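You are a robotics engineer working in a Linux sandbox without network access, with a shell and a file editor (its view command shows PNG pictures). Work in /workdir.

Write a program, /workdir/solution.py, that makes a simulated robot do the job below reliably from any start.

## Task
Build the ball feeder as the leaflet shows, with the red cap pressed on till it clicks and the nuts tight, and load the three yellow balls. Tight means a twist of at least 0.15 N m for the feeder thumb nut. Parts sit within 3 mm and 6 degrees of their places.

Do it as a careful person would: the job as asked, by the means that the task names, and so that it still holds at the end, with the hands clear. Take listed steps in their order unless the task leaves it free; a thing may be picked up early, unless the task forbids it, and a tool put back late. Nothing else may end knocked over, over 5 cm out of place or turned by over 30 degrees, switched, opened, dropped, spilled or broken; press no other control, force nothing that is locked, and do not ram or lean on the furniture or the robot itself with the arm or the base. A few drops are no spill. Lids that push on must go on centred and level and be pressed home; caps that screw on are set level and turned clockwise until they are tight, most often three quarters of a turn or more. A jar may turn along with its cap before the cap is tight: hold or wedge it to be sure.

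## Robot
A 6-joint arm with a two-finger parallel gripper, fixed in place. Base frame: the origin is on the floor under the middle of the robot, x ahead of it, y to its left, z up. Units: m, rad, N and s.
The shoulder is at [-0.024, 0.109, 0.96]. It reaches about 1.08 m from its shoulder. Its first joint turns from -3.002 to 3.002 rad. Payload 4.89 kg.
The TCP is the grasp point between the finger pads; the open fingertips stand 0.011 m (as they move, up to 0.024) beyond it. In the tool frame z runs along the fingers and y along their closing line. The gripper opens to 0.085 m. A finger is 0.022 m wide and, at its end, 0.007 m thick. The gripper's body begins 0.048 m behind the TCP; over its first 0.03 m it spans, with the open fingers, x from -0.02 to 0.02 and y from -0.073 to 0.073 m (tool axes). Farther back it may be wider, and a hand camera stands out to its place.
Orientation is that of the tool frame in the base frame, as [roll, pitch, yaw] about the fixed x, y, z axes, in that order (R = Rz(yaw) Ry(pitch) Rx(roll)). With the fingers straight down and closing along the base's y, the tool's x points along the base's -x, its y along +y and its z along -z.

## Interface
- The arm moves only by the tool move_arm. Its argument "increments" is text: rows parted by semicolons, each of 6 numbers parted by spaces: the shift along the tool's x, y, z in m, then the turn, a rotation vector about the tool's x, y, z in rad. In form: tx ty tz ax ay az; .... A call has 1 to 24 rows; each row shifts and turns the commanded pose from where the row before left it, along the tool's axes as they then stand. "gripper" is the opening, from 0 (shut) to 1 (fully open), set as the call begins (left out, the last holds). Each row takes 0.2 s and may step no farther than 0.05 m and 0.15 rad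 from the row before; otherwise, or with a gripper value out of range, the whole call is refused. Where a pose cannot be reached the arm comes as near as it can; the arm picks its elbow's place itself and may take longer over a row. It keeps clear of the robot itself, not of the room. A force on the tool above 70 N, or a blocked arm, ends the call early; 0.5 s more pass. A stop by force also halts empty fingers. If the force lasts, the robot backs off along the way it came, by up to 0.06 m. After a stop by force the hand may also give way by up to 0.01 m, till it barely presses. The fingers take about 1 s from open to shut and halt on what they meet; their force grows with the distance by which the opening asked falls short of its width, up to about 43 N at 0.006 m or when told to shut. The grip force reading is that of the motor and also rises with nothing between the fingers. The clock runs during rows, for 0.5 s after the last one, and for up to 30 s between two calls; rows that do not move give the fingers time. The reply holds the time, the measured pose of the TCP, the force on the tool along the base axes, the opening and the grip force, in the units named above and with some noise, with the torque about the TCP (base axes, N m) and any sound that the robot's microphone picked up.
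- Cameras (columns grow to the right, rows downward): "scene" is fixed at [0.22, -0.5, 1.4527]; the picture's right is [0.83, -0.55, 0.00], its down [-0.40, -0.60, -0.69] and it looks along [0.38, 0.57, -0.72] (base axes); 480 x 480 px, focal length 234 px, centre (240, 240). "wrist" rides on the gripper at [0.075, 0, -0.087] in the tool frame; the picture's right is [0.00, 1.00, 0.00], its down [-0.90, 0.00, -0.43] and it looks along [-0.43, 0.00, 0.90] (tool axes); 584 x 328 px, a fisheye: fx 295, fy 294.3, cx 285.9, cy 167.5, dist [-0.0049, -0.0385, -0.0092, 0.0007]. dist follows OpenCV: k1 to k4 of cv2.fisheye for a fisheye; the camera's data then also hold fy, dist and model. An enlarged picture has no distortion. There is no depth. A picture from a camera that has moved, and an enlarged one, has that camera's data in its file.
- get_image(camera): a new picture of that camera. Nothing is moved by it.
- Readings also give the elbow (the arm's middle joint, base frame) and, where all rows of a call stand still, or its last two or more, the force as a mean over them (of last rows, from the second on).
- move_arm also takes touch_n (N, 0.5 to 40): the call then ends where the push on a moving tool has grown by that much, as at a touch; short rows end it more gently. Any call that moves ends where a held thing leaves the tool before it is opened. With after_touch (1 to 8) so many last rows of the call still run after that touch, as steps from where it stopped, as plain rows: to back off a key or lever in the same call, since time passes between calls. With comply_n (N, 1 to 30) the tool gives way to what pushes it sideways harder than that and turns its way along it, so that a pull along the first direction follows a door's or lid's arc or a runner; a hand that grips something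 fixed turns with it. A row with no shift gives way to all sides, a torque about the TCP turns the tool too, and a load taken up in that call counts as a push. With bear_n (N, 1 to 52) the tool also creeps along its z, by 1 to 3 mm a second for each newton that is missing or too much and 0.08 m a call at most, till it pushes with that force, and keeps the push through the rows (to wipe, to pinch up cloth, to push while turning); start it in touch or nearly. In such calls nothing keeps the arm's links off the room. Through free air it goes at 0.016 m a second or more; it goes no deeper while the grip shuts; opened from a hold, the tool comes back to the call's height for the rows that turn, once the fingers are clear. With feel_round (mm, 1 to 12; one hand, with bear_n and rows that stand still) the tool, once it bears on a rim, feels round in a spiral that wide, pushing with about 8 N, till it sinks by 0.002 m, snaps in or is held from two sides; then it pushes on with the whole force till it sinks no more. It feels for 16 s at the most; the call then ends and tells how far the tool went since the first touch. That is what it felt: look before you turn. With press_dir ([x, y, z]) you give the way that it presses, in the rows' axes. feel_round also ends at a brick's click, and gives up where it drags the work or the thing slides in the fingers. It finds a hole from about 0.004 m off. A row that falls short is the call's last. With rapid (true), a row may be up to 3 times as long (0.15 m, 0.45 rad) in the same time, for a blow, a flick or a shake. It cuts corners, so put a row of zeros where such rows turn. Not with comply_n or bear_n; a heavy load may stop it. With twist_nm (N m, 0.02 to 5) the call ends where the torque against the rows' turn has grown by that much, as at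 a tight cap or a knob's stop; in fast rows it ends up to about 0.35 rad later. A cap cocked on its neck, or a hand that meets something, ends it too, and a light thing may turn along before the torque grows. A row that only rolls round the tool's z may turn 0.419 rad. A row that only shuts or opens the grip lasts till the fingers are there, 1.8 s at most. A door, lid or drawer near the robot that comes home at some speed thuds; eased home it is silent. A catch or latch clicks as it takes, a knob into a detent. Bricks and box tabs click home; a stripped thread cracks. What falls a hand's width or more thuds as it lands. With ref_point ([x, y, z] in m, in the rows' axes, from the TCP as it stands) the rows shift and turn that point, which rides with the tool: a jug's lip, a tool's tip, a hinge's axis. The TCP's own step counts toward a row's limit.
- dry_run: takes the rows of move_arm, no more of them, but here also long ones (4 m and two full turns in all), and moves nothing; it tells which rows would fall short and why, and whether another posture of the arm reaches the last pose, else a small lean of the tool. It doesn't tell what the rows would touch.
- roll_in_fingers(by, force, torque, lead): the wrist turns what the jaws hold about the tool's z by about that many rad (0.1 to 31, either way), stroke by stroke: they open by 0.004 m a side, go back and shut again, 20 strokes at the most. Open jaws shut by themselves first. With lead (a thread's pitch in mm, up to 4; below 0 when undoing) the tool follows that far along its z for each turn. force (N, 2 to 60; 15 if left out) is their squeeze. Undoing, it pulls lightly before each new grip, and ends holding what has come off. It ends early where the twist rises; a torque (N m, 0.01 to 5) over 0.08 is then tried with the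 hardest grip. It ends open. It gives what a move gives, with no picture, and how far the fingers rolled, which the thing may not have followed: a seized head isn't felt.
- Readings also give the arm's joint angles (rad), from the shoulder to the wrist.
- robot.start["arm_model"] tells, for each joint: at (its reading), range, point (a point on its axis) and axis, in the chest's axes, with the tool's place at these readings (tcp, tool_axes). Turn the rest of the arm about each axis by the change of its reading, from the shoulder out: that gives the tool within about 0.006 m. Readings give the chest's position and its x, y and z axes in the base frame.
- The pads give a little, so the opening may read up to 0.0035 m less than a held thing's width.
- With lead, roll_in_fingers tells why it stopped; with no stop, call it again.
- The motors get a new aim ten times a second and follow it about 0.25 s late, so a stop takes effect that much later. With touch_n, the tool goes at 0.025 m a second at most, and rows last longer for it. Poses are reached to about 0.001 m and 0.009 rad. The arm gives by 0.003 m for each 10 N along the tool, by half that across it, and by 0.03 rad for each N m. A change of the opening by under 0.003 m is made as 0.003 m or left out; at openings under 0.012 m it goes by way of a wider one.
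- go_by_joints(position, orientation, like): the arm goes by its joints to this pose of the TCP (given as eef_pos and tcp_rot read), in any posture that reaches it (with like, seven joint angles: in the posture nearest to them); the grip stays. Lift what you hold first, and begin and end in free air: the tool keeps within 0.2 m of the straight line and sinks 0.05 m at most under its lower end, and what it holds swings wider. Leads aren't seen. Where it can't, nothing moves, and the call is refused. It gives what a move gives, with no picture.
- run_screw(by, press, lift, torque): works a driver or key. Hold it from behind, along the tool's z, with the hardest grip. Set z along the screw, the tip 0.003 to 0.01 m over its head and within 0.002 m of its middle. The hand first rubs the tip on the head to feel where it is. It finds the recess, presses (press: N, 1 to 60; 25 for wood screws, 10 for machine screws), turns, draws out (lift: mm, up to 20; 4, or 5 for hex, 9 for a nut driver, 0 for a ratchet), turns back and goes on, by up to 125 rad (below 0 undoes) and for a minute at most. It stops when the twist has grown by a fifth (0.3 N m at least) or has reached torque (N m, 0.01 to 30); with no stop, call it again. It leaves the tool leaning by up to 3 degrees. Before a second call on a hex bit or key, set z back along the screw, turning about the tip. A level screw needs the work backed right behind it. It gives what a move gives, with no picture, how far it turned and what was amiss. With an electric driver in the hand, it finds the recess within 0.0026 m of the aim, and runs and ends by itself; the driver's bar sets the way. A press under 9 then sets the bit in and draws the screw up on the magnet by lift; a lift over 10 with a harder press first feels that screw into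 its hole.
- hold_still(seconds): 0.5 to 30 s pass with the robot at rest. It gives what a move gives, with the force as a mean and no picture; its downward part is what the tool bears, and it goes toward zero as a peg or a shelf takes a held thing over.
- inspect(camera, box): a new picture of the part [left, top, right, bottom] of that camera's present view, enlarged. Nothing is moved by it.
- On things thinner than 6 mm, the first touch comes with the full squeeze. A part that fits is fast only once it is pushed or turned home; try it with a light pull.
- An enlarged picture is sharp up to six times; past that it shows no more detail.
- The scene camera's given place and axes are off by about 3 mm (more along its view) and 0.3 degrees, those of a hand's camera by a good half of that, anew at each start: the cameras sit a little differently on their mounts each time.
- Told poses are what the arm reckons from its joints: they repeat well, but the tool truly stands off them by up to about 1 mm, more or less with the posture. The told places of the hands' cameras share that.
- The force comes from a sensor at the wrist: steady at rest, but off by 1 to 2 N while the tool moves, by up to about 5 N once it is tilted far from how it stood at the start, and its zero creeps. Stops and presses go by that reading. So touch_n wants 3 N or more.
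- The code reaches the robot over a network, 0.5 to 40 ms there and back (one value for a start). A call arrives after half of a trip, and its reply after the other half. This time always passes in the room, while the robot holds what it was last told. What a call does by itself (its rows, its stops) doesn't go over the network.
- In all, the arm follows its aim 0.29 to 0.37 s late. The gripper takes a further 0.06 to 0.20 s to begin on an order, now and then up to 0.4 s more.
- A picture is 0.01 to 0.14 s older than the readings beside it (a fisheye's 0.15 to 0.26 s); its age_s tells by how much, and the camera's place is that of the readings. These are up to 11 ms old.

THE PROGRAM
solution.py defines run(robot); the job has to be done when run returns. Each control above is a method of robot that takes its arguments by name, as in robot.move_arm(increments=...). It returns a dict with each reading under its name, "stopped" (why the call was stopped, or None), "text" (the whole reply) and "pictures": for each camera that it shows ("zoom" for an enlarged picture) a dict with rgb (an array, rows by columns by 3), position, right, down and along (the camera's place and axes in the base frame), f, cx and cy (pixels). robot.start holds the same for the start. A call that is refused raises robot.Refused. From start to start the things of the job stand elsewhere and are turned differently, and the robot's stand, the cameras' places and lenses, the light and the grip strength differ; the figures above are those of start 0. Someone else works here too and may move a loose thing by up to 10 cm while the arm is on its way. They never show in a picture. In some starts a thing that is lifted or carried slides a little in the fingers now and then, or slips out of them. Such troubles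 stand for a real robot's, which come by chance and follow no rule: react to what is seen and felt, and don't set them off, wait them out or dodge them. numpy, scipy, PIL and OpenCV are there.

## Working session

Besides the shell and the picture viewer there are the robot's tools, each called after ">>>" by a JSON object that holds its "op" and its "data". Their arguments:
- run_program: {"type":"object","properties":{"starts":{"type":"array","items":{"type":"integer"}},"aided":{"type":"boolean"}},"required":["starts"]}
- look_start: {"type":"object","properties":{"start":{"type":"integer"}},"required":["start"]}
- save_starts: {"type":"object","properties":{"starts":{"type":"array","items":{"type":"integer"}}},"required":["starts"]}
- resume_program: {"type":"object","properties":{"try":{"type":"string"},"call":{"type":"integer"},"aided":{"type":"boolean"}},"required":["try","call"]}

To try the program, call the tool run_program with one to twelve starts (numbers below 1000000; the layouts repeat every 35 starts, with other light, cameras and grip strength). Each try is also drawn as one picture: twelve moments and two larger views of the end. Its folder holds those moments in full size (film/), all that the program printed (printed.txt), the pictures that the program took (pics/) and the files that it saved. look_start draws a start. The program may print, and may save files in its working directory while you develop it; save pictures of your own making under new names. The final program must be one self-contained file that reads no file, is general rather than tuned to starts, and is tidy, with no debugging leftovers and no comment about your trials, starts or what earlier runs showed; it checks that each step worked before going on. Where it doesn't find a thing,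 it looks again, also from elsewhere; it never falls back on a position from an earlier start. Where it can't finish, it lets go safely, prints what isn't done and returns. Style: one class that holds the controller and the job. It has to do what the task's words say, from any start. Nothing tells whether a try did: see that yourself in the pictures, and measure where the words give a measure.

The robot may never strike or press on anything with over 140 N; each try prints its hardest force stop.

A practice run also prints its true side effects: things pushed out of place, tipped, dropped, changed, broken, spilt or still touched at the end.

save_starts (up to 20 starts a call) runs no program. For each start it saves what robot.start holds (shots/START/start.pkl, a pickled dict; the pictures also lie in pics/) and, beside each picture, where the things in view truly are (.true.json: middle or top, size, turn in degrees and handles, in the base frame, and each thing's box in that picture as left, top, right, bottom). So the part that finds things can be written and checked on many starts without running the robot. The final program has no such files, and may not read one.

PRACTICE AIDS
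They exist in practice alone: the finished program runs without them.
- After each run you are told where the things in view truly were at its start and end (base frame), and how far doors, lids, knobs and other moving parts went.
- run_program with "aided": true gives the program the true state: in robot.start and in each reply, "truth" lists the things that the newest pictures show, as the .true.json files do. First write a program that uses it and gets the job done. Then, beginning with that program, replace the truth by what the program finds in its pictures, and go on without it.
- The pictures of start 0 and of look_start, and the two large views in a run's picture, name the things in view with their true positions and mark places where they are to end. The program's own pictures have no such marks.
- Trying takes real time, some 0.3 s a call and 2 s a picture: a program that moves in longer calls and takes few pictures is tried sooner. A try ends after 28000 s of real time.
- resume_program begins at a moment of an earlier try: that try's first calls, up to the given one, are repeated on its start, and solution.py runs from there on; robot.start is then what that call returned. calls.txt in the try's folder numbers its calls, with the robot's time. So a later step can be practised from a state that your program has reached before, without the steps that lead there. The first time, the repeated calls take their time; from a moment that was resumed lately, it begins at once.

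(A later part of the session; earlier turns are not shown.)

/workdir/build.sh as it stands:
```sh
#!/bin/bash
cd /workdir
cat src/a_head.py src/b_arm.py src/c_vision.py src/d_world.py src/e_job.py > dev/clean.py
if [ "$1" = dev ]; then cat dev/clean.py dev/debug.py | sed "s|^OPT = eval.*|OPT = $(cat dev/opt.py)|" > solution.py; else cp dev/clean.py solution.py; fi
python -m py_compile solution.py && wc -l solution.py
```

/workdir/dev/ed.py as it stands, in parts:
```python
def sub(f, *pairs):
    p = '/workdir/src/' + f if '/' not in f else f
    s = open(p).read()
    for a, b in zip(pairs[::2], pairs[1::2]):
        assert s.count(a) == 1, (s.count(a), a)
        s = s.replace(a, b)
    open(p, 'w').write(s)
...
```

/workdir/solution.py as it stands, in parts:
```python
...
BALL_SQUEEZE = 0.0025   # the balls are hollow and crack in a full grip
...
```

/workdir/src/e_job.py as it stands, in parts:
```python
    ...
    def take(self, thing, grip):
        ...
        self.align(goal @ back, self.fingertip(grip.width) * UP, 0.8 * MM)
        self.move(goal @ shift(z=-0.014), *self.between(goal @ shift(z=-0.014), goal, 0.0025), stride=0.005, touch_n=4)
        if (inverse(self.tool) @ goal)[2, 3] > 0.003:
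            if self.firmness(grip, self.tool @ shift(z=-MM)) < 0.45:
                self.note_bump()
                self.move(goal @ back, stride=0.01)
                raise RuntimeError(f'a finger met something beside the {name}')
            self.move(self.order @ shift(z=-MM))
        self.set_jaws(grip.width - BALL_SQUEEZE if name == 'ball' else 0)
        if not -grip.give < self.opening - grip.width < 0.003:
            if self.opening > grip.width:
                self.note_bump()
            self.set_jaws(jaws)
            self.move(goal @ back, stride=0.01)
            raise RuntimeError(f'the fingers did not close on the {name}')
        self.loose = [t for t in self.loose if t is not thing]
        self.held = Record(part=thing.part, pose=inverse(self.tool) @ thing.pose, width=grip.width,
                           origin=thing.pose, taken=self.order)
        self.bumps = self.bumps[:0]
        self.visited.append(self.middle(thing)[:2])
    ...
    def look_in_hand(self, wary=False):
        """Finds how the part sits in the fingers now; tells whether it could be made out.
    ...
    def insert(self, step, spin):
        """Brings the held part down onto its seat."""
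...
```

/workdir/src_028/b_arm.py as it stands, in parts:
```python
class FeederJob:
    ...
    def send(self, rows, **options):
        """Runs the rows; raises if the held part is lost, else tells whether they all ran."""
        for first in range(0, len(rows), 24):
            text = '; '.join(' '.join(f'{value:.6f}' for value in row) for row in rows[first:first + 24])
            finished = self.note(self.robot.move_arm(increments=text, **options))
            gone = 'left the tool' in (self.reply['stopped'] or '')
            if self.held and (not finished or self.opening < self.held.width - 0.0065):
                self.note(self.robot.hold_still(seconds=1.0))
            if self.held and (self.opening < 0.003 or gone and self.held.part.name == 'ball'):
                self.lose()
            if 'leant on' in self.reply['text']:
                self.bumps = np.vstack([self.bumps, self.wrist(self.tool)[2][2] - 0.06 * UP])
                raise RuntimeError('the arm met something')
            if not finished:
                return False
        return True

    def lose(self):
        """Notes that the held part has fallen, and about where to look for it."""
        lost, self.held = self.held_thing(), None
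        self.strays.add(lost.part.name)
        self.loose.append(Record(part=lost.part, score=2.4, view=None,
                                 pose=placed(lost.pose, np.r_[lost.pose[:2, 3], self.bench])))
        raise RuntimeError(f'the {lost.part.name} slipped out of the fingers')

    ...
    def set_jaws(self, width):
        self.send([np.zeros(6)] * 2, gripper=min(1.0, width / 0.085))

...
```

View /workdir/dev/ballcheck.png

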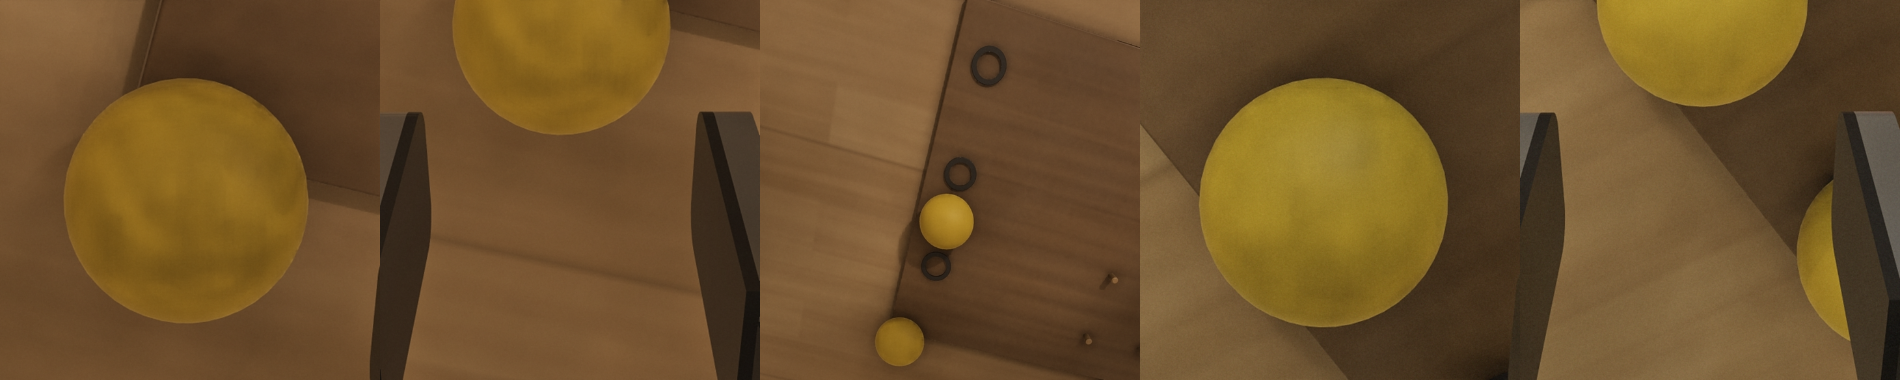

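```bash
cd /workdir && cp -r src src_032 && python3 - <<'E'
import sys
sys.path.insert(0,'dev')
from ed import *
sub('b_arm.py', """            if self.held and (self.opening < 0.003 or gone and self.held.part.name == 'ball'):
                self.lose()
""", """            if self.held and self.opening < 0.003:
                self.lose()
            if self.held and gone and self.held.part.name == 'ball':      # a gentle grip doesn't shut when it empties
                self.look_in_hand()
""")
sub('e_job.py', """        self.set_jaws(grip.width - BALL_SQUEEZE if name == 'ball' else 0)
""", """        self.set_jaws(grip.width - BALL_SQUEEZE if name == 'ball' else 0)
        if name == 'ball':                  # the call for a gentle grip may end before the fingers are there
            self.send([np.zeros(6)] * 3)
""")
E
./build.sh dev && python3 dev/mock.py 2>&1 | tail -5; ./build.sh; python3 -m pyflakes solution.py 2>&1 | head; awk 'length>130' solution.py | wc -l; grep -n "open(\|pickle\|truth" solution.py; cat src/c_vision.py | sed -n 1,220p
```

```text
1836 solution.py
  File "<string>", line 1685, in build
  File "<string>", line 1750, in <lambda>
  File "<string>", line 1806, in _
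  File "<string>", line 1662, in fit_part
RuntimeError: the ball is not to be seen on its seat
1710 solution.py
python3.13: No module named pyflakes
2
    # ------------------------------------------------------------------ models of the parts

    @staticmethod
    def model(name, colour, folds, reversible, pieces):
        """Works out a part's voxels, surface points, edges and rounded sides."""
        angles = np.arange(128) * math.tau / 128
        normals = np.c_[np.cos(angles), np.sin(angles)]
        edges, sides, corners = [], [], []

        def line(path, spacing):
            steps = np.diff(path, axis=0)
            lengths = np.r_[0, np.cumsum(norm(steps, axis=1))]
            count = int(np.clip(lengths[-1] / spacing, 3, 90))
            at = (np.arange(count) + 0.5) / count * lengths[-1]
            points = np.stack([np.interp(at, lengths, column) for column in path.T], 1)
            return np.c_[points, unit(steps[np.searchsorted(lengths, at) - 1])]

        for piece in pieces:
            reach = normals @ piece.outline[:, :2].T + piece.outline[:, 2]
            piece.reach = reach.max(1)
            outer = piece.outline[reach.argmax(1)]
            piece.rims = [np.c_[outer[:, :2] + normals * (outer[:, 2:] + by), np.full(128, z)][:, piece.axes]
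                          for z, by in piece.levels]
            corners += piece.rims
        corners = np.vstack(corners)
        low, high = corners.min(0), corners.max(0)
        size = (high - low).max()
        spacing = math.sqrt(size / 0.03) * 1.5 * MM
        for piece in pieces if name != 'ball' else []:
            edges += [line(np.vstack([rim, rim[:1]]), spacing) for rim in piece.rims]
            for first, second in zip(piece.rims, piece.rims[1:]):
                if len(piece.outline) > 1 and not piece.outline[:, 2].any():
                    hull = (normals @ piece.outline[:, :2].T).argmax(0)
                    edges += [line(np.array([first[k], second[k]]), spacing) for k in hull
                              if norm(first[k] - second[k]) > 6 * MM]
                elif piece.role == 'solid' and norm(first[0] - second[0]) > 3 * MM:
                    sides.append((first, second, np.cross(np.roll(first, 1, 0) - np.roll(first, -1, 0), second - first)))

        pitch = max(0.5 * MM, size / 160)
        origin = low - 2.5 * pitch
        ticks = [origin[k] + pitch * np.arange(int((high[k] - low[k]) / pitch) + 7) for k in range(3)]
        voxels = np.zeros([len(t) for t in ticks], bool)
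        for piece in sorted(pieces, key=lambda piece: piece.role == 'hole'):
            if piece.role in ('solid', 'hole'):
                order = np.argsort(piece.axes)
                u, v, w = (ticks[k] for k in order)
                outside = (u[:, None, None] * normals[:, 0] + v[:, None] * normals[:, 1] - piece.reach).max(2)
                inside = outside[..., None] < np.interp(w, *piece.levels.T, left=-1, right=-1)
                voxels.transpose(order)[inside] = piece.role == 'solid'
        core = ndimage.binary_erosion(voxels)
        skin = origin + pitch * np.argwhere(voxels & ~core)

        def thinned(cell):
            return skin[np.unique((skin // cell).astype(int) @ [1, 1000, 1000000], return_index=True)[1]]

        return Record(name=name, colour=colour, folds=folds, reversible=reversible, height=high[2],
                      centre=np.array([0, 0, min(high[2], 0.08) / 2 if name != 'base' else 0.012]),
                      radius=norm(corners[:, :2], axis=1).max(), size=size, spacing=spacing,
                      proof=1.45 if colour == 'clear' else 1.65,
                      edges=np.vstack(edges) if edges else np.zeros((0, 6)), sides=sides,
                      inlays=[piece.rims[0] for piece in pieces if piece.role == 'inlay'],
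                      core=core, origin=origin, pitch=pitch, skin=thinned(2 * MM), cloud=thinned(5 * MM))

    @staticmethod
    def contours(part, eye):
        """Points and directions of a part's edges and of its outline as seen from the eye, in its own frame."""
        found = [part.edges]
        if part.name == 'ball':
            sight = eye - part.centre
            shrink = (part.radius / norm(sight)) ** 2
            across = unit(np.cross(sight, [1.0, 0.3, 0.0]))
            angles = np.arange(64)[:, None] * math.tau / 64
            spokes = np.cos(angles) * across + np.sin(angles) * np.cross(unit(sight), across)
            found.append(np.c_[part.centre + shrink * sight + part.radius * math.sqrt(1 - shrink) * spokes,
                               np.cross(unit(sight), spokes)])
        for first, second, normals in part.sides:
            facing = ((eye - first) * normals).sum(1) > 0
            for k in np.flatnonzero(facing != np.roll(facing, 1)):
                span = second[k] - first[k]
                count = max(2, int(norm(span) / part.spacing))
                points = first[k] + (np.arange(count)[:, None] + 0.5) / count * span
                found.append(np.c_[points, np.tile(unit(span), (count, 1))])
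        return np.vstack(found)

    @staticmethod
    def hides(part, pose, points, eye):
        """Which of the points the part at this pose hides from the eye."""
        back = inverse(pose)
        points = apply(back, points)
        rays = unit(apply(back, eye) - points)
        ends = (part.origin + np.array([[0], [1]]) * part.pitch * (np.array(part.core.shape) - 1))[:, None]
        crossings = (ends - points) / np.where(abs(rays) < 1e-9, 1e-9, rays)
        enter = np.maximum(crossings.min(0).max(1), 1.5 * part.pitch)
        leave = crossings.max(0).min(1)
        hit = np.flatnonzero(leave > enter)
        steps = enter[hit, None] + (leave - enter)[hit, None] * np.linspace(0, 1, 70)[:-1] ** 1.5
        cells = np.rint((points[hit, None] + steps[..., None] * rays[hit, None] - part.origin) / part.pitch).astype(int)
        hidden = np.zeros(len(points), bool)
        hidden[hit] = part.core[cells[..., 0], cells[..., 1], cells[..., 2]].any(1)
        return hidden

    # ------------------------------------------------------------------ pictures

    @staticmethod
    def camera_pose(picture):
        left, _, right = np.linalg.svd(np.stack([picture['right'], picture['down'], picture['along']], 1))
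        pose = shift(*picture['position'])
        pose[:3, :3] = left @ right
        return pose

    def view_of(self, picture, shrink=1.0):
        """A pinhole picture with its camera, the hand's state and how well each pixel fits each colour."""
        rgb = cv2.resize(picture['rgb'].astype(np.float32), None, fx=shrink, fy=shrink, interpolation=cv2.INTER_AREA)
        logs = np.log(cv2.GaussianBlur(rgb, (0, 0), 1.3) + 6)
        tones = np.dstack([logs[..., 0] - logs[..., 1], logs[..., 1] - logs[..., 2], logs.mean(2)])
        if self.wood is None:
            self.wood = self.wood_tone(tones[::4, ::4].reshape(-1, 3))
        red, yellow, light = np.moveaxis(tones - self.wood, 2, 0).astype(np.float32)
        blue = ramp(yellow, -0.38, -0.55)
        neutral = ramp(red + yellow, -0.12, -0.26) * (1 - blue)
        dark = ramp(light, -0.55, -0.8)
        dull = ramp(red + yellow, -0.06, -0.18) * (1 - blue)
        warm = ramp(red, 0.15, 0.28)
        around = cv2.resize(ndimage.median_filter((red + yellow)[6::12, 6::12], 17), red.shape[::-1])
        pale = ramp(np.clip(around, -0.02, 0.08) - red - yellow, 0.04, 0.1) * (1 - blue)
        colours = {'blue': blue, 'neutral': neutral, 'grey': neutral * (1 - dark), 'black': dull * dark,
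                   'clear': pale * ramp(light, -1.1, -0.8), 'paper': neutral * ramp(light, -0.25, -0.05),
                   'yellow': ramp(yellow, 0.25, 0.45) * (1 - warm), 'orange': warm * ramp(yellow, 0.0, 0.12),
                   'red': ramp(red, 0.3, 0.5) * ramp(yellow, 0.12, 0.0)}
        brass = ramp(yellow, 0.1, 0.25) * (1 - warm) * ramp(cv2.blur(colours['black'], (25, 25)), 0.2, 0.3)
        colours['black and brass'] = cv2.morphologyEx(np.maximum(colours['black'], brass), cv2.MORPH_CLOSE, np.ones((5, 5)))
        image = cv2.GaussianBlur(16 * np.sqrt(rgb + 4), (0, 0), 0.8)
        slope = np.sqrt(sum((cv2.Sobel(image, -1, k, 1 - k) ** 2).sum(2) for k in (0, 1))) / 8
        return Record(told=self.camera_pose(picture), f=picture['f'] * shrink,
                      middle=np.array([picture['cx'], picture['cy']]) * shrink - 0.5,
                      image=image, busy=ramp(slope, 2.5, 10), colours=colours, light=light,
                      foreign=ramp(np.hypot(red, yellow), 0.14, 0.22),
                      tool=self.tool.copy(), opening=self.opening, held=self.held_thing())

    @staticmethod
    def wood_tone(tones):
        """The tone of the bench: the commonest warm hue, as it looks where it is well lit."""
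        warm = tones[tones[:, :2].sum(1) >= np.percentile(tones[:, :2].sum(1), 50)]
        hue = np.median(warm[:, :2], 0)
        for _ in range(4):
            wood = tones[norm(tones[:, :2] - hue, axis=1) < 0.1]
            hue = np.median(wood[:, :2], 0)
        return np.r_[hue, np.percentile(wood[:, 2], 85)]

    def camera(self, view):
        return view.told @ self.mount

    def project(self, view, points):
        local = apply(inverse(self.camera(view)), points)
        return local[..., :2] / np.maximum(local[..., 2:], 1e-3) * view.f + view.middle

    def on_plane(self, view, pixels, height):
        camera = self.camera(view)
        pixels = (np.asarray(pixels, float) - view.middle) / view.f
        rays = np.concatenate([pixels, np.ones_like(pixels[..., :1])], -1) @ camera[:3, :3].T
        return camera[:3, 3] + rays * (height - camera[2, 3]) / np.minimum(rays[..., 2:], -0.1)

    def in_frame(self, view, points, margin=3):
        pixels = self.project(view, points)
        return ((pixels > margin) & (pixels < np.array(view.light.shape[::-1]) - margin)).all(-1)

    def visible(self, view, points, things):
        """Which points show in the picture and aren't behind these things, the held part or the fingers."""
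        eye = self.camera(view)[:3, 3]
        seen = self.in_frame(view, points)
        for thing in things + [view.held] * (view.held is not None):
            if thing.part.colour != 'clear' or len(things) == 1 and thing is things[0]:
                seen[seen] = ~self.hides(thing.part, thing.pose, points[seen], eye)
        local, eye = (apply(inverse(view.tool), p) for p in (points, eye))
        for x in (-0.012, 0.0, 0.012):
            share = (x - local[:, :1]) / (eye[0] - local[:, :1])
            _, y, z = (local + share * (eye - local)).T
            seen &= ~((share[:, 0] > 0) & (abs(y) > view.opening / 2 - MM) & (abs(y) < view.opening / 2 + 0.03)
                      & (z < self.fingertip(view.opening) + MM))
        return seen

    @staticmethod
    def sample(image, pixels):
        pixels = pixels.astype(np.float32)
        return cv2.remap(image, pixels[..., 0], pixels[..., 1], cv2.INTER_LINEAR, borderMode=cv2.BORDER_REPLICATE)

    # ------------------------------------------------------------------ fitting edges

    def match_edges(self, view, things, reach, behind=()):
        """The things' visible edge points, each with the picture's nearest strong edge across it."""
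        eye = self.camera(view)[:3, 3]
        points, tangents = [], []
        for thing in things:
            contour = self.contours(thing.part, apply(inverse(thing.pose), eye))
            points.append(apply(thing.pose, contour[:, :3]))
            tangents.append(contour[:, 3:] @ thing.pose[:3, :3].T)
        points, tangents = np.vstack(points), np.vstack(tangents)
        seen = self.visible(view, points, list(things) + list(behind))
        if seen.sum() < 8:
            return None
        points, tangents = points[seen], tangents[seen]
        pixels = self.project(view, points)
        along = unit(self.project(view, points + 1e-4 * tangents) - pixels)
        across = along[:, ::-1] * [-1, 1]
        offsets = np.arange(-reach - 1.5, reach + 1.6, 0.5)
        probes = pixels[:, None] + offsets[:, None] * across[:, None]
        profile = sum(self.sample(view.image, probes + k * along[:, None]) for k in (-2, 0, 2)) / 3
        slope = norm(profile[:, 2:] - profile[:, :-2], axis=2)
        backing = np.ones_like(slope)
        if len(things) == 1 and things[0].part.colour in VIVID:
            paint = view.colours[things[0].part.colour]
            backing = np.maximum(*(self.sample(paint, probes[:, 1:-1] + k * across[:, None]) for k in (-3, 3)))
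            backing = 0.15 + 0.85 * ramp(backing, 0.0, 0.5)
        backing = backing[:, 1:-1]
        before, here, after = slope[:, :-2], slope[:, 1:-1], slope[:, 2:]
        offsets = offsets[2:-2]
        merit = backing * np.sqrt(here) * (here >= before) * (here >= after) * np.exp(-0.5 * (offsets / reach) ** 2)
        best = np.arange(len(points)), merit.argmax(1)
        bend = np.minimum(before[best] - 2 * here[best] + after[best], -1e-6)
        offset = offsets[best[1]] + 0.25 * np.clip((before[best] - after[best]) / bend, -2, 2)
```

```bash
cd /workdir && cp solution.py dev/final_033.py
```

```text
(no output)
```

>>> {"op": "run_program", "data": {"starts": [170,171,172,173,174,175,176,177]}}

```text
start 170: the program ran to its end; ended at 1497 s after 577 calls; force stops 0; side effects: none; picture: runs/033_start170/film.png
truly, at the start (base frame, m): feeder base middle [0.712, 0.199, 0.809], turned -86.0 degrees; gear motor middle [0.788, 0.585, 0.801], turned -78.0 degrees; ball chute middle [0.611, -0.048, 0.764], turned -90.0 degrees; lower deck middle [0.618, 0.41, 0.757], turned -90.0 degrees; pocket disc middle [0.595, 0.599, 0.757], turned 67.0 degrees; top deck middle [0.798, 0.41, 0.756], turned -90.0 degrees; long spacer middle [0.786, 0.05, 0.779], turned -90.0 degrees; feeder ball middle [0.583, -0.154, 0.768], turned -178.0 degrees; long spacer middle [0.786, 0.0, 0.779], turned -90.0 degrees; short spacer middle [0.661, -0.112, 0.769], turned 119.0 degrees; feeder ball middle [0.645, -0.193, 0.768], turned 70.0 degrees; long spacer middle [0.786, -0.05, 0.779], turned -90.0 degrees; short spacer middle [0.603, -0.109, 0.769], turned -82.0 degrees; feeder ball middle [0.796, -0.194, 0.768], turned -42.0 degrees; feeder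 tube middle [0.799, -0.122, 0.788], turned 110.0 degrees; loading collar middle [0.723, -0.11, 0.761], turned -178.0 degrees
truly, at the end (base frame, m): feeder base middle [0.712, 0.199, 0.809], turned -86.0 degrees; ball chute middle [0.659, 0.196, 0.768], turned -86.0 degrees; lower deck middle [0.712, 0.208, 0.823], turned -86.0 degrees; pocket disc middle [0.712, 0.2, 0.842], turned 3.0 degrees; top deck middle [0.712, 0.207, 0.869], turned -86.0 degrees; long spacer middle [0.651, 0.159, 0.783], turned -77.0 degrees; feeder ball middle [0.715, 0.16, 0.918], turned -1.0 degrees; feeder tube middle [0.715, 0.159, 0.906], turned 118.0 degrees; loading collar middle [0.715, 0.159, 0.949], turned 139.0 degrees; feeder thumb nut middle [0.708, 0.273, 0.874], turned -104.0 degrees; feeder thumb nut middle [0.651, 0.158, 0.874], turned -165.0 degrees; feeder thumb nut middle [0.778, 0.167, 0.874], turned 142.0 degrees; shaft cap middle [0.712, 0.199, 0.858], turned 9.0 degrees; ball feeder leaflet middle [1.021, 0.18, 0.873], turned -93.0 degrees; feeder parts board middle [0.698, -0.07, 0.75], turned -90.0 degrees
The feeder is built and loaded.

start 171: the program ran to its end; ended at 1592 s after 613 calls; force stops 0; side effects: none; picture: runs/033_start171/film.png
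truly, at the start (base frame, m): feeder base middle [0.759, 0.204, 0.809], turned 95.0 degrees; gear motor middle [0.777, 0.523, 0.801], turned 107.0 degrees; ball chute middle [0.592, -0.095, 0.764], turned 119.0 degrees; lower deck middle [0.618, 0.41, 0.757], turned -90.0 degrees; pocket disc middle [0.62, 0.586, 0.757], turned -70.0 degrees; top deck middle [0.798, 0.41, 0.756], turned -90.0 degrees; long spacer middle [0.781, 0.049, 0.779], turned -89.0 degrees; feeder ball middle [0.638, -0.145, 0.768], turned 131.0 degrees; long spacer middle [0.782, -0.001, 0.779], turned -89.0 degrees; short spacer middle [0.711, 0.017, 0.769], turned 78.0 degrees; feeder ball middle [0.684, -0.193, 0.768], turned -89.0 degrees; long spacer middle [0.783, -0.051, 0.779], turned -89.0 degrees; short spacer middle [0.671, -0.02, 0.769], turned -5.0 degrees; feeder ball middle [0.785, -0.186, 0.768], turned -41.0 degrees; feeder tube middle [0.841, -0.017, 0.784], turned -86.0 degrees; loading collar middle [0.691, -0.125, 0.761], turned -89.0 degrees
truly, at the end (base frame, m): feeder base middle [0.759, 0.204, 0.809], turned 95.0 degrees; lower deck middle [0.76, 0.196, 0.823], turned 95.0 degrees; pocket disc middle [0.76, 0.204, 0.842], turned -85.0 degrees; top deck middle [0.76, 0.196, 0.869], turned 95.0 degrees; feeder ball middle [0.755, 0.244, 0.879], turned 164.0 degrees; short spacer middle [0.692, 0.234, 0.84], turned 88.0 degrees; long spacer middle [0.692, 0.234, 0.783], turned -88.0 degrees; feeder ball middle [0.758, 0.244, 0.919], turned -100.0 degrees; feeder tube middle [0.756, 0.244, 0.906], turned -81.0 degrees; loading collar middle [0.756, 0.243, 0.949], turned -120.0 degrees; feeder thumb nut middle [0.82, 0.247, 0.874], turned -70.0 degrees; feeder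 thumb nut middle [0.766, 0.13, 0.874], turned 54.0 degrees; feeder thumb nut middle [0.692, 0.235, 0.874], turned -6.0 degrees; shaft cap middle [0.76, 0.204, 0.858], turned 49.0 degrees; ball feeder leaflet middle [1.018, 0.208, 0.873], turned -91.0 degrees; feeder parts board middle [0.695, -0.073, 0.75], turned -89.0 degrees
The feeder is built and loaded.

start 172: the program ran to its end; ended at 1547 s after 595 calls; force stops 0; side effects: none; picture: runs/033_start172/film.png
truly, at the start (base frame, m): feeder base middle [0.646, 0.197, 0.809], turned -168.0 degrees; gear motor middle [0.675, 0.572, 0.801], turned 123.0 degrees; ball chute middle [0.561, -0.048, 0.764], turned -90.0 degrees; lower deck middle [0.532, 0.396, 0.757], turned 177.0 degrees; pocket disc middle [0.551, 0.601, 0.757], turned -169.0 degrees; top deck middle [0.748, 0.41, 0.756], turned -90.0 degrees; long spacer middle [0.736, 0.05, 0.779], turned -90.0 degrees; short spacer middle [0.685, -0.061, 0.769], turned -147.0 degrees; feeder ball middle [0.529, -0.181, 0.768], turned 154.0 degrees; long spacer middle [0.736, 0.0, 0.779], turned -90.0 degrees; short spacer middle [0.626, 0.006, 0.769], turned 25.0 degrees; feeder ball middle [0.634, -0.19, 0.768], turned -90.0 degrees; long spacer middle [0.736, -0.05, 0.779], turned -90.0 degrees; short spacer middle [0.627, 0.05, 0.769], turned 107.0 degrees; feeder ball middle [0.708, -0.19, 0.768], turned -90.0 degrees; feeder tube middle [0.733, -0.118, 0.788], turned -90.0 degrees
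truly, at the end (base frame, m): feeder base middle [0.645, 0.197, 0.809], turned -168.0 degrees; ball chute middle [0.634, 0.249, 0.768], turned -168.0 degrees; lower deck middle [0.653, 0.199, 0.823], turned -168.0 degrees; pocket disc middle [0.645, 0.198, 0.842], turned -168.0 degrees; top deck middle [0.653, 0.199, 0.869], turned -168.0 degrees; feeder ball middle [0.606, 0.191, 0.879], turned -93.0 degrees; long spacer middle [0.622, 0.127, 0.783], turned -29.0 degrees; feeder ball middle [0.607, 0.188, 0.919], turned -72.0 degrees; feeder tube middle [0.606, 0.189, 0.906], turned -78.0 degrees; loading collar middle [0.606, 0.19, 0.949], turned -24.0 degrees; feeder thumb nut middle [0.596, 0.252, 0.874], turned -103.0 degrees; feeder thumb nut middle [0.718, 0.213, 0.874], turned 71.0 degrees; feeder thumb nut middle [0.623, 0.127, 0.874], turned -111.0 degrees; shaft cap middle [0.645, 0.198, 0.858], turned -109.0 degrees; feeder plate board middle [0.658, 0.49, 0.744], turned -90.0 degrees; ball feeder leaflet middle [0.965, 0.093, 0.873], turned -94.0 degrees
The feeder is built and loaded.

start 173: the program ran to its end; ended at 1445 s after 600 calls; force stops 0; side effects: none; picture: runs/033_start173/film.png
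truly, at the start (base frame, m): feeder base middle [0.628, 0.21, 0.809], turned -92.0 degrees; gear motor middle [0.688, 0.585, 0.801], turned -78.0 degrees; ball chute middle [0.505, -0.058, 0.764], turned -90.0 degrees; lower deck middle [0.484, 0.407, 0.757], turned 9.0 degrees; pocket disc middle [0.52, 0.586, 0.757], turned -70.0 degrees; top deck middle [0.698, 0.41, 0.756], turned -90.0 degrees; long spacer middle [0.681, 0.038, 0.779], turned -90.0 degrees; short spacer middle [0.625, 0.039, 0.769], turned -90.0 degrees; feeder ball middle [0.47, -0.187, 0.768], turned -128.0 degrees; long spacer middle [0.681, -0.012, 0.779], turned -90.0 degrees; short spacer middle [0.629, 0.083, 0.761], turned 107.0 degrees; feeder ball middle [0.577, -0.201, 0.768], turned -90.0 degrees; long spacer middle [0.68, -0.062, 0.779], turned -90.0 degrees; short spacer middle [0.476, 0.053, 0.769], turned -32.0 degrees; feeder ball middle [0.686, -0.198, 0.768], turned -170.0 degrees; feeder tube middle [0.702, -0.113, 0.788], turned -88.0 degrees
truly, at the end (base frame, m): feeder base middle [0.627, 0.21, 0.809], turned -92.0 degrees; ball chute middle [0.574, 0.212, 0.768], turned -92.0 degrees; lower deck middle [0.627, 0.219, 0.823], turned -92.0 degrees; pocket disc middle [0.627, 0.21, 0.842], turned -92.0 degrees; top deck middle [0.627, 0.218, 0.869], turned -92.0 degrees; feeder ball middle [0.627, 0.171, 0.919], turned -122.0 degrees; feeder ball middle [0.625, 0.17, 0.879], turned 122.0 degrees; feeder tube middle [0.626, 0.17, 0.906], turned -81.0 degrees; loading collar middle [0.627, 0.17, 0.949], turned -14.0 degrees; feeder thumb nut middle [0.562, 0.175, 0.874], turned -111.0 degrees; feeder thumb nut middle [0.69, 0.171, 0.874], turned -83.0 degrees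; feeder thumb nut middle [0.63, 0.284, 0.874], turned -48.0 degrees; shaft cap middle [0.627, 0.21, 0.858], turned 28.0 degrees; ball feeder leaflet middle [0.936, 0.131, 0.873], turned -91.0 degrees; feeder parts board middle [0.592, -0.081, 0.75], turned -90.0 degrees
Trying again: the top deck does not show where it was.
The feeder is built and loaded.

start 174: the program ran to its end; ended at 1664 s after 681 calls; force stops 0; side effects: none; picture: runs/033_start174/film.png
truly, at the start (base frame, m): feeder base middle [0.681, 0.143, 0.809], turned -90.0 degrees; gear motor middle [0.749, 0.504, 0.801], turned 172.0 degrees; ball chute middle [0.596, -0.14, 0.764], turned 67.0 degrees; lower deck middle [0.586, 0.354, 0.757], turned 176.0 degrees; pocket disc middle [0.62, 0.544, 0.757], turned -70.0 degrees; top deck middle [0.799, 0.369, 0.756], turned -90.0 degrees; long spacer middle [0.786, 0.0, 0.779], turned -90.0 degrees; short spacer middle [0.615, -0.052, 0.769], turned -106.0 degrees; feeder ball middle [0.577, -0.225, 0.768], turned 163.0 degrees; long spacer middle [0.786, -0.05, 0.779], turned -90.0 degrees; short spacer middle [0.741, -0.012, 0.769], turned 68.0 degrees; feeder ball middle [0.684, -0.24, 0.768], turned -90.0 degrees; long spacer middle [0.786, -0.1, 0.779], turned -90.0 degrees; feeder ball middle [0.784, -0.253, 0.768], turned -148.0 degrees; feeder tube middle [0.788, -0.149, 0.788], turned 13.0 degrees; loading collar middle [0.693, -0.172, 0.761], turned -90.0 degrees
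truly, at the end (base frame, m): feeder base middle [0.68, 0.142, 0.809], turned -90.0 degrees; ball chute middle [0.628, 0.142, 0.768], turned -90.0 degrees; lower deck middle [0.681, 0.15, 0.823], turned -90.0 degrees; pocket disc middle [0.68, 0.142, 0.842], turned -90.0 degrees; top deck middle [0.68, 0.15, 0.869], turned -90.0 degrees; feeder ball middle [0.682, 0.101, 0.879], turned 109.0 degrees; feeder ball middle [0.681, 0.103, 0.919], turned 171.0 degrees; feeder tube middle [0.681, 0.102, 0.906], turned 18.0 degrees; loading collar middle [0.682, 0.102, 0.949], turned -12.0 degrees; feeder thumb nut middle [0.745, 0.106, 0.874], turned -30.0 degrees; feeder thumb nut middle [0.616, 0.105, 0.874], turned -24.0 degrees; feeder thumb nut middle [0.68, 0.216, 0.874], turned 28.0 degrees; shaft cap middle [0.68, 0.142, 0.858], turned 163.0 degrees; ball feeder leaflet middle [0.986, 0.025, 0.873], turned -93.0 degrees; feeder parts board middle [0.698, -0.12, 0.75], turned -90.0 degrees
The feeder is built and loaded.

start 175: the program ran to its end; ended at 1506 s after 616 calls; force stops 0; side effects: none; picture: runs/033_start175/film.png
truly, at the start (base frame, m): feeder base middle [0.605, 0.154, 0.809], turned -96.0 degrees; gear motor middle [0.678, 0.539, 0.801], turned -78.0 degrees; ball chute middle [0.491, -0.094, 0.764], turned 94.0 degrees; lower deck middle [0.508, 0.365, 0.757], turned -90.0 degrees; pocket disc middle [0.47, 0.55, 0.757], turned 149.0 degrees; top deck middle [0.688, 0.364, 0.756], turned -90.0 degrees; long spacer middle [0.686, 0.0, 0.779], turned -90.0 degrees; short spacer middle [0.498, -0.012, 0.769], turned 150.0 degrees; feeder ball middle [0.51, -0.24, 0.768], turned -90.0 degrees; long spacer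 middle [0.686, -0.05, 0.779], turned -90.0 degrees; short spacer middle [0.471, 0.047, 0.747], turned -164.0 degrees; feeder ball middle [0.584, -0.24, 0.768], turned -90.0 degrees; long spacer middle [0.686, -0.1, 0.779], turned -90.0 degrees; short spacer middle [0.551, -0.029, 0.769], turned 43.0 degrees; feeder ball middle [0.718, -0.253, 0.768], turned 44.0 degrees; feeder tube middle [0.683, -0.168, 0.788], turned -90.0 degrees
truly, at the end (base frame, m): feeder base middle [0.605, 0.154, 0.809], turned -96.0 degrees; ball chute middle [0.552, 0.159, 0.768], turned -96.0 degrees; lower deck middle [0.606, 0.161, 0.823], turned -96.0 degrees; pocket disc middle [0.605, 0.153, 0.842], turned 83.0 degrees; top deck middle [0.605, 0.161, 0.869], turned -96.0 degrees; feeder ball middle [0.601, 0.115, 0.919], turned -141.0 degrees; feeder tube middle [0.601, 0.113, 0.906], turned -81.0 degrees; loading collar middle [0.601, 0.113, 0.949], turned -25.0 degrees; feeder thumb nut middle [0.665, 0.11, 0.874], turned 151.0 degrees; feeder thumb nut middle [0.612, 0.227, 0.874], turned 48.0 degrees; feeder thumb nut middle [0.537, 0.124, 0.874], turned -114.0 degrees; shaft cap middle [0.604, 0.153, 0.859], turned 83.0 degrees; feeder parts board middle [0.598, -0.12, 0.75], turned -90.0 degrees; ball feeder leaflet middle [0.915, 0.163, 0.873], turned -98.0 degrees
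Trying again: the pocket disc slipped out of the fingers.
The feeder is built and loaded.

start 176: the program ran to its end; ended at 1581 s after 637 calls; force stops 0; side effects: none; picture: runs/033_start176/film.png
truly, at the start (base frame, m): feeder base middle [0.668, 0.15, 0.809], turned -90.0 degrees; gear motor middle [0.704, 0.473, 0.801], turned 144.0 degrees; ball chute middle [0.536, -0.17, 0.764], turned 5.0 degrees; lower deck middle [0.536, 0.335, 0.757], turned -179.0 degrees; pocket disc middle [0.57, 0.536, 0.757], turned -70.0 degrees; top deck middle [0.748, 0.36, 0.756], turned -90.0 degrees; long spacer middle [0.736, 0.0, 0.779], turned -90.0 degrees; short spacer middle [0.801, -0.194, 0.747], turned 84.0 degrees; feeder ball middle [0.56, -0.24, 0.768], turned -90.0 degrees; long spacer middle [0.736, -0.05, 0.779], turned -90.0 degrees; short spacer middle [0.529, -0.053, 0.769], turned 129.0 degrees; feeder ball middle [0.634, -0.24, 0.768], turned -90.0 degrees; long spacer middle [0.736, -0.1, 0.779], turned -90.0 degrees; short spacer middle [0.629, -0.067, 0.769], turned -90.0 degrees; feeder ball middle [0.708, -0.24, 0.768], turned -90.0 degrees; feeder tube middle [0.825, -0.162, 0.763], turned -99.0 degrees
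truly, at the end (base frame, m): feeder base middle [0.668, 0.15, 0.809], turned -90.0 degrees; ball chute middle [0.615, 0.151, 0.768], turned -90.0 degrees; lower deck middle [0.669, 0.158, 0.823], turned -90.0 degrees; pocket disc middle [0.668, 0.15, 0.842], turned -89.0 degrees; top deck middle [0.668, 0.158, 0.869], turned -90.0 degrees; feeder ball middle [0.667, 0.11, 0.879], turned -110.0 degrees; feeder ball middle [0.67, 0.111, 0.919], turned -120.0 degrees; feeder tube middle [0.668, 0.11, 0.906], turned -104.0 degrees; loading collar middle [0.67, 0.11, 0.949], turned -13.0 degrees; feeder thumb nut middle [0.732, 0.113, 0.874], turned -89.0 degrees; feeder thumb nut middle [0.604, 0.113, 0.874], turned 164.0 degrees; feeder thumb nut middle [0.668, 0.224, 0.874], turned -2.0 degrees; shaft cap middle [0.668, 0.15, 0.858], turned -67.0 degrees; ball feeder leaflet middle [0.972, 0.187, 0.873], turned -89.0 degrees; feeder parts board middle [0.648, -0.12, 0.75], turned -90.0 degrees
The feeder is built and loaded.

start 177: the program ran to its end; ended at 1548 s after 603 calls; force stops 0; side effects: none; picture: runs/033_start177/film.png
truly, at the start (base frame, m): feeder base middle [0.617, 0.15, 0.809], turned -93.0 degrees; gear motor middle [0.714, 0.516, 0.801], turned -42.0 degrees; ball chute middle [0.506, -0.106, 0.764], turned -90.0 degrees; lower deck middle [0.514, 0.375, 0.757], turned -93.0 degrees; pocket disc middle [0.51, 0.552, 0.757], turned 96.0 degrees; top deck middle [0.694, 0.366, 0.756], turned -93.0 degrees; long spacer middle [0.68, -0.008, 0.779], turned -90.0 degrees; short spacer middle [0.696, -0.233, 0.769], turned -160.0 degrees; feeder ball middle [0.477, -0.219, 0.768], turned -80.0 degrees; long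 spacer middle [0.681, -0.058, 0.779], turned -90.0 degrees; short spacer middle [0.625, -0.058, 0.769], turned -90.0 degrees; feeder ball middle [0.551, -0.251, 0.768], turned 23.0 degrees; long spacer middle [0.681, -0.108, 0.779], turned -90.0 degrees; short spacer middle [0.625, -0.108, 0.769], turned -90.0 degrees; feeder ball middle [0.653, -0.248, 0.768], turned -90.0 degrees; feeder tube middle [0.685, -0.172, 0.788], turned 160.0 degrees
truly, at the end (base frame, m): feeder base middle [0.617, 0.15, 0.809], turned -93.0 degrees; gear motor middle [0.617, 0.15, 0.805], turned -93.0 degrees; ball chute middle [0.564, 0.152, 0.768], turned -93.0 degrees; lower deck middle [0.618, 0.158, 0.823], turned -93.0 degrees; pocket disc middle [0.617, 0.15, 0.842], turned 87.0 degrees; top deck middle [0.617, 0.157, 0.869], turned -93.0 degrees; long spacer middle [0.551, 0.116, 0.783], turned -92.0 degrees; feeder ball middle [0.615, 0.108, 0.839], turned -113.0 degrees; short spacer middle [0.551, 0.116, 0.84], turned -85.0 degrees; feeder ball middle [0.615, 0.108, 0.919], turned -5.0 degrees; long spacer middle [0.679, 0.11, 0.783], turned -9.0 degrees; feeder ball middle [0.615, 0.111, 0.879], turned -128.0 degrees; feeder tube middle [0.615, 0.109, 0.906], turned 165.0 degrees; loading collar middle [0.615, 0.11, 0.949], turned -14.0 degrees; feeder thumb nut middle [0.62, 0.224, 0.874], turned 164.0 degrees; feeder thumb nut middle [0.551, 0.116, 0.874], turned -34.0 degrees
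The feeder is built and loaded.
```

```bash
cd /workdir; ls runs/033_start170 runs/033_start170/film; head -5 runs/033_start170/calls.txt | cut -c1-300; for d in runs/033_*; do echo $d $(grep -c -i "roll_in" $d/calls.txt) $(grep -c -i "torque asked" $d/calls.txt) $(grep -c -i "snap\|click" $d/calls.txt); done; grep -i roll_in runs/033_start170/calls.txt | cut -c1-300
```

```text
runs/033_start170:
calls.txt
film
film.png
pics
printed.txt
solution.py

runs/033_start170/film:
00_0s.png
01_43s.png
02_85s.png
03_145s.png
04_209s.png
05_298s.png
06_416s.png
07_576s.png
08_821s.png
09_1081s.png
10_1290s.png
11_1497s.png
1 1.8 s move_arm
2 2.7 s move_arm
3 6.3 s move_arm
4 6.4 s inspect
5 9.9 s move_arm
runs/033_start170 9 0 0
runs/033_start171 9 0 0
runs/033_start172 9 0 0
runs/033_start173 9 0 0
runs/033_start174 9 0 0
runs/033_start175 9 0 0
runs/033_start176 9 0 0
runs/033_start177 9 0 0
380 757.4 s roll_in_fingers
381 821.5 s roll_in_fingers
382 856.0 s roll_in_fingers
407 961.5 s roll_in_fingers
408 1024.7 s roll_in_fingers
409 1059.5 s roll_in_fingers
436 1164.3 s roll_in_fingers
437 1225.8 s roll_in_fingers
438 1260.7 s roll_in_fingers
```

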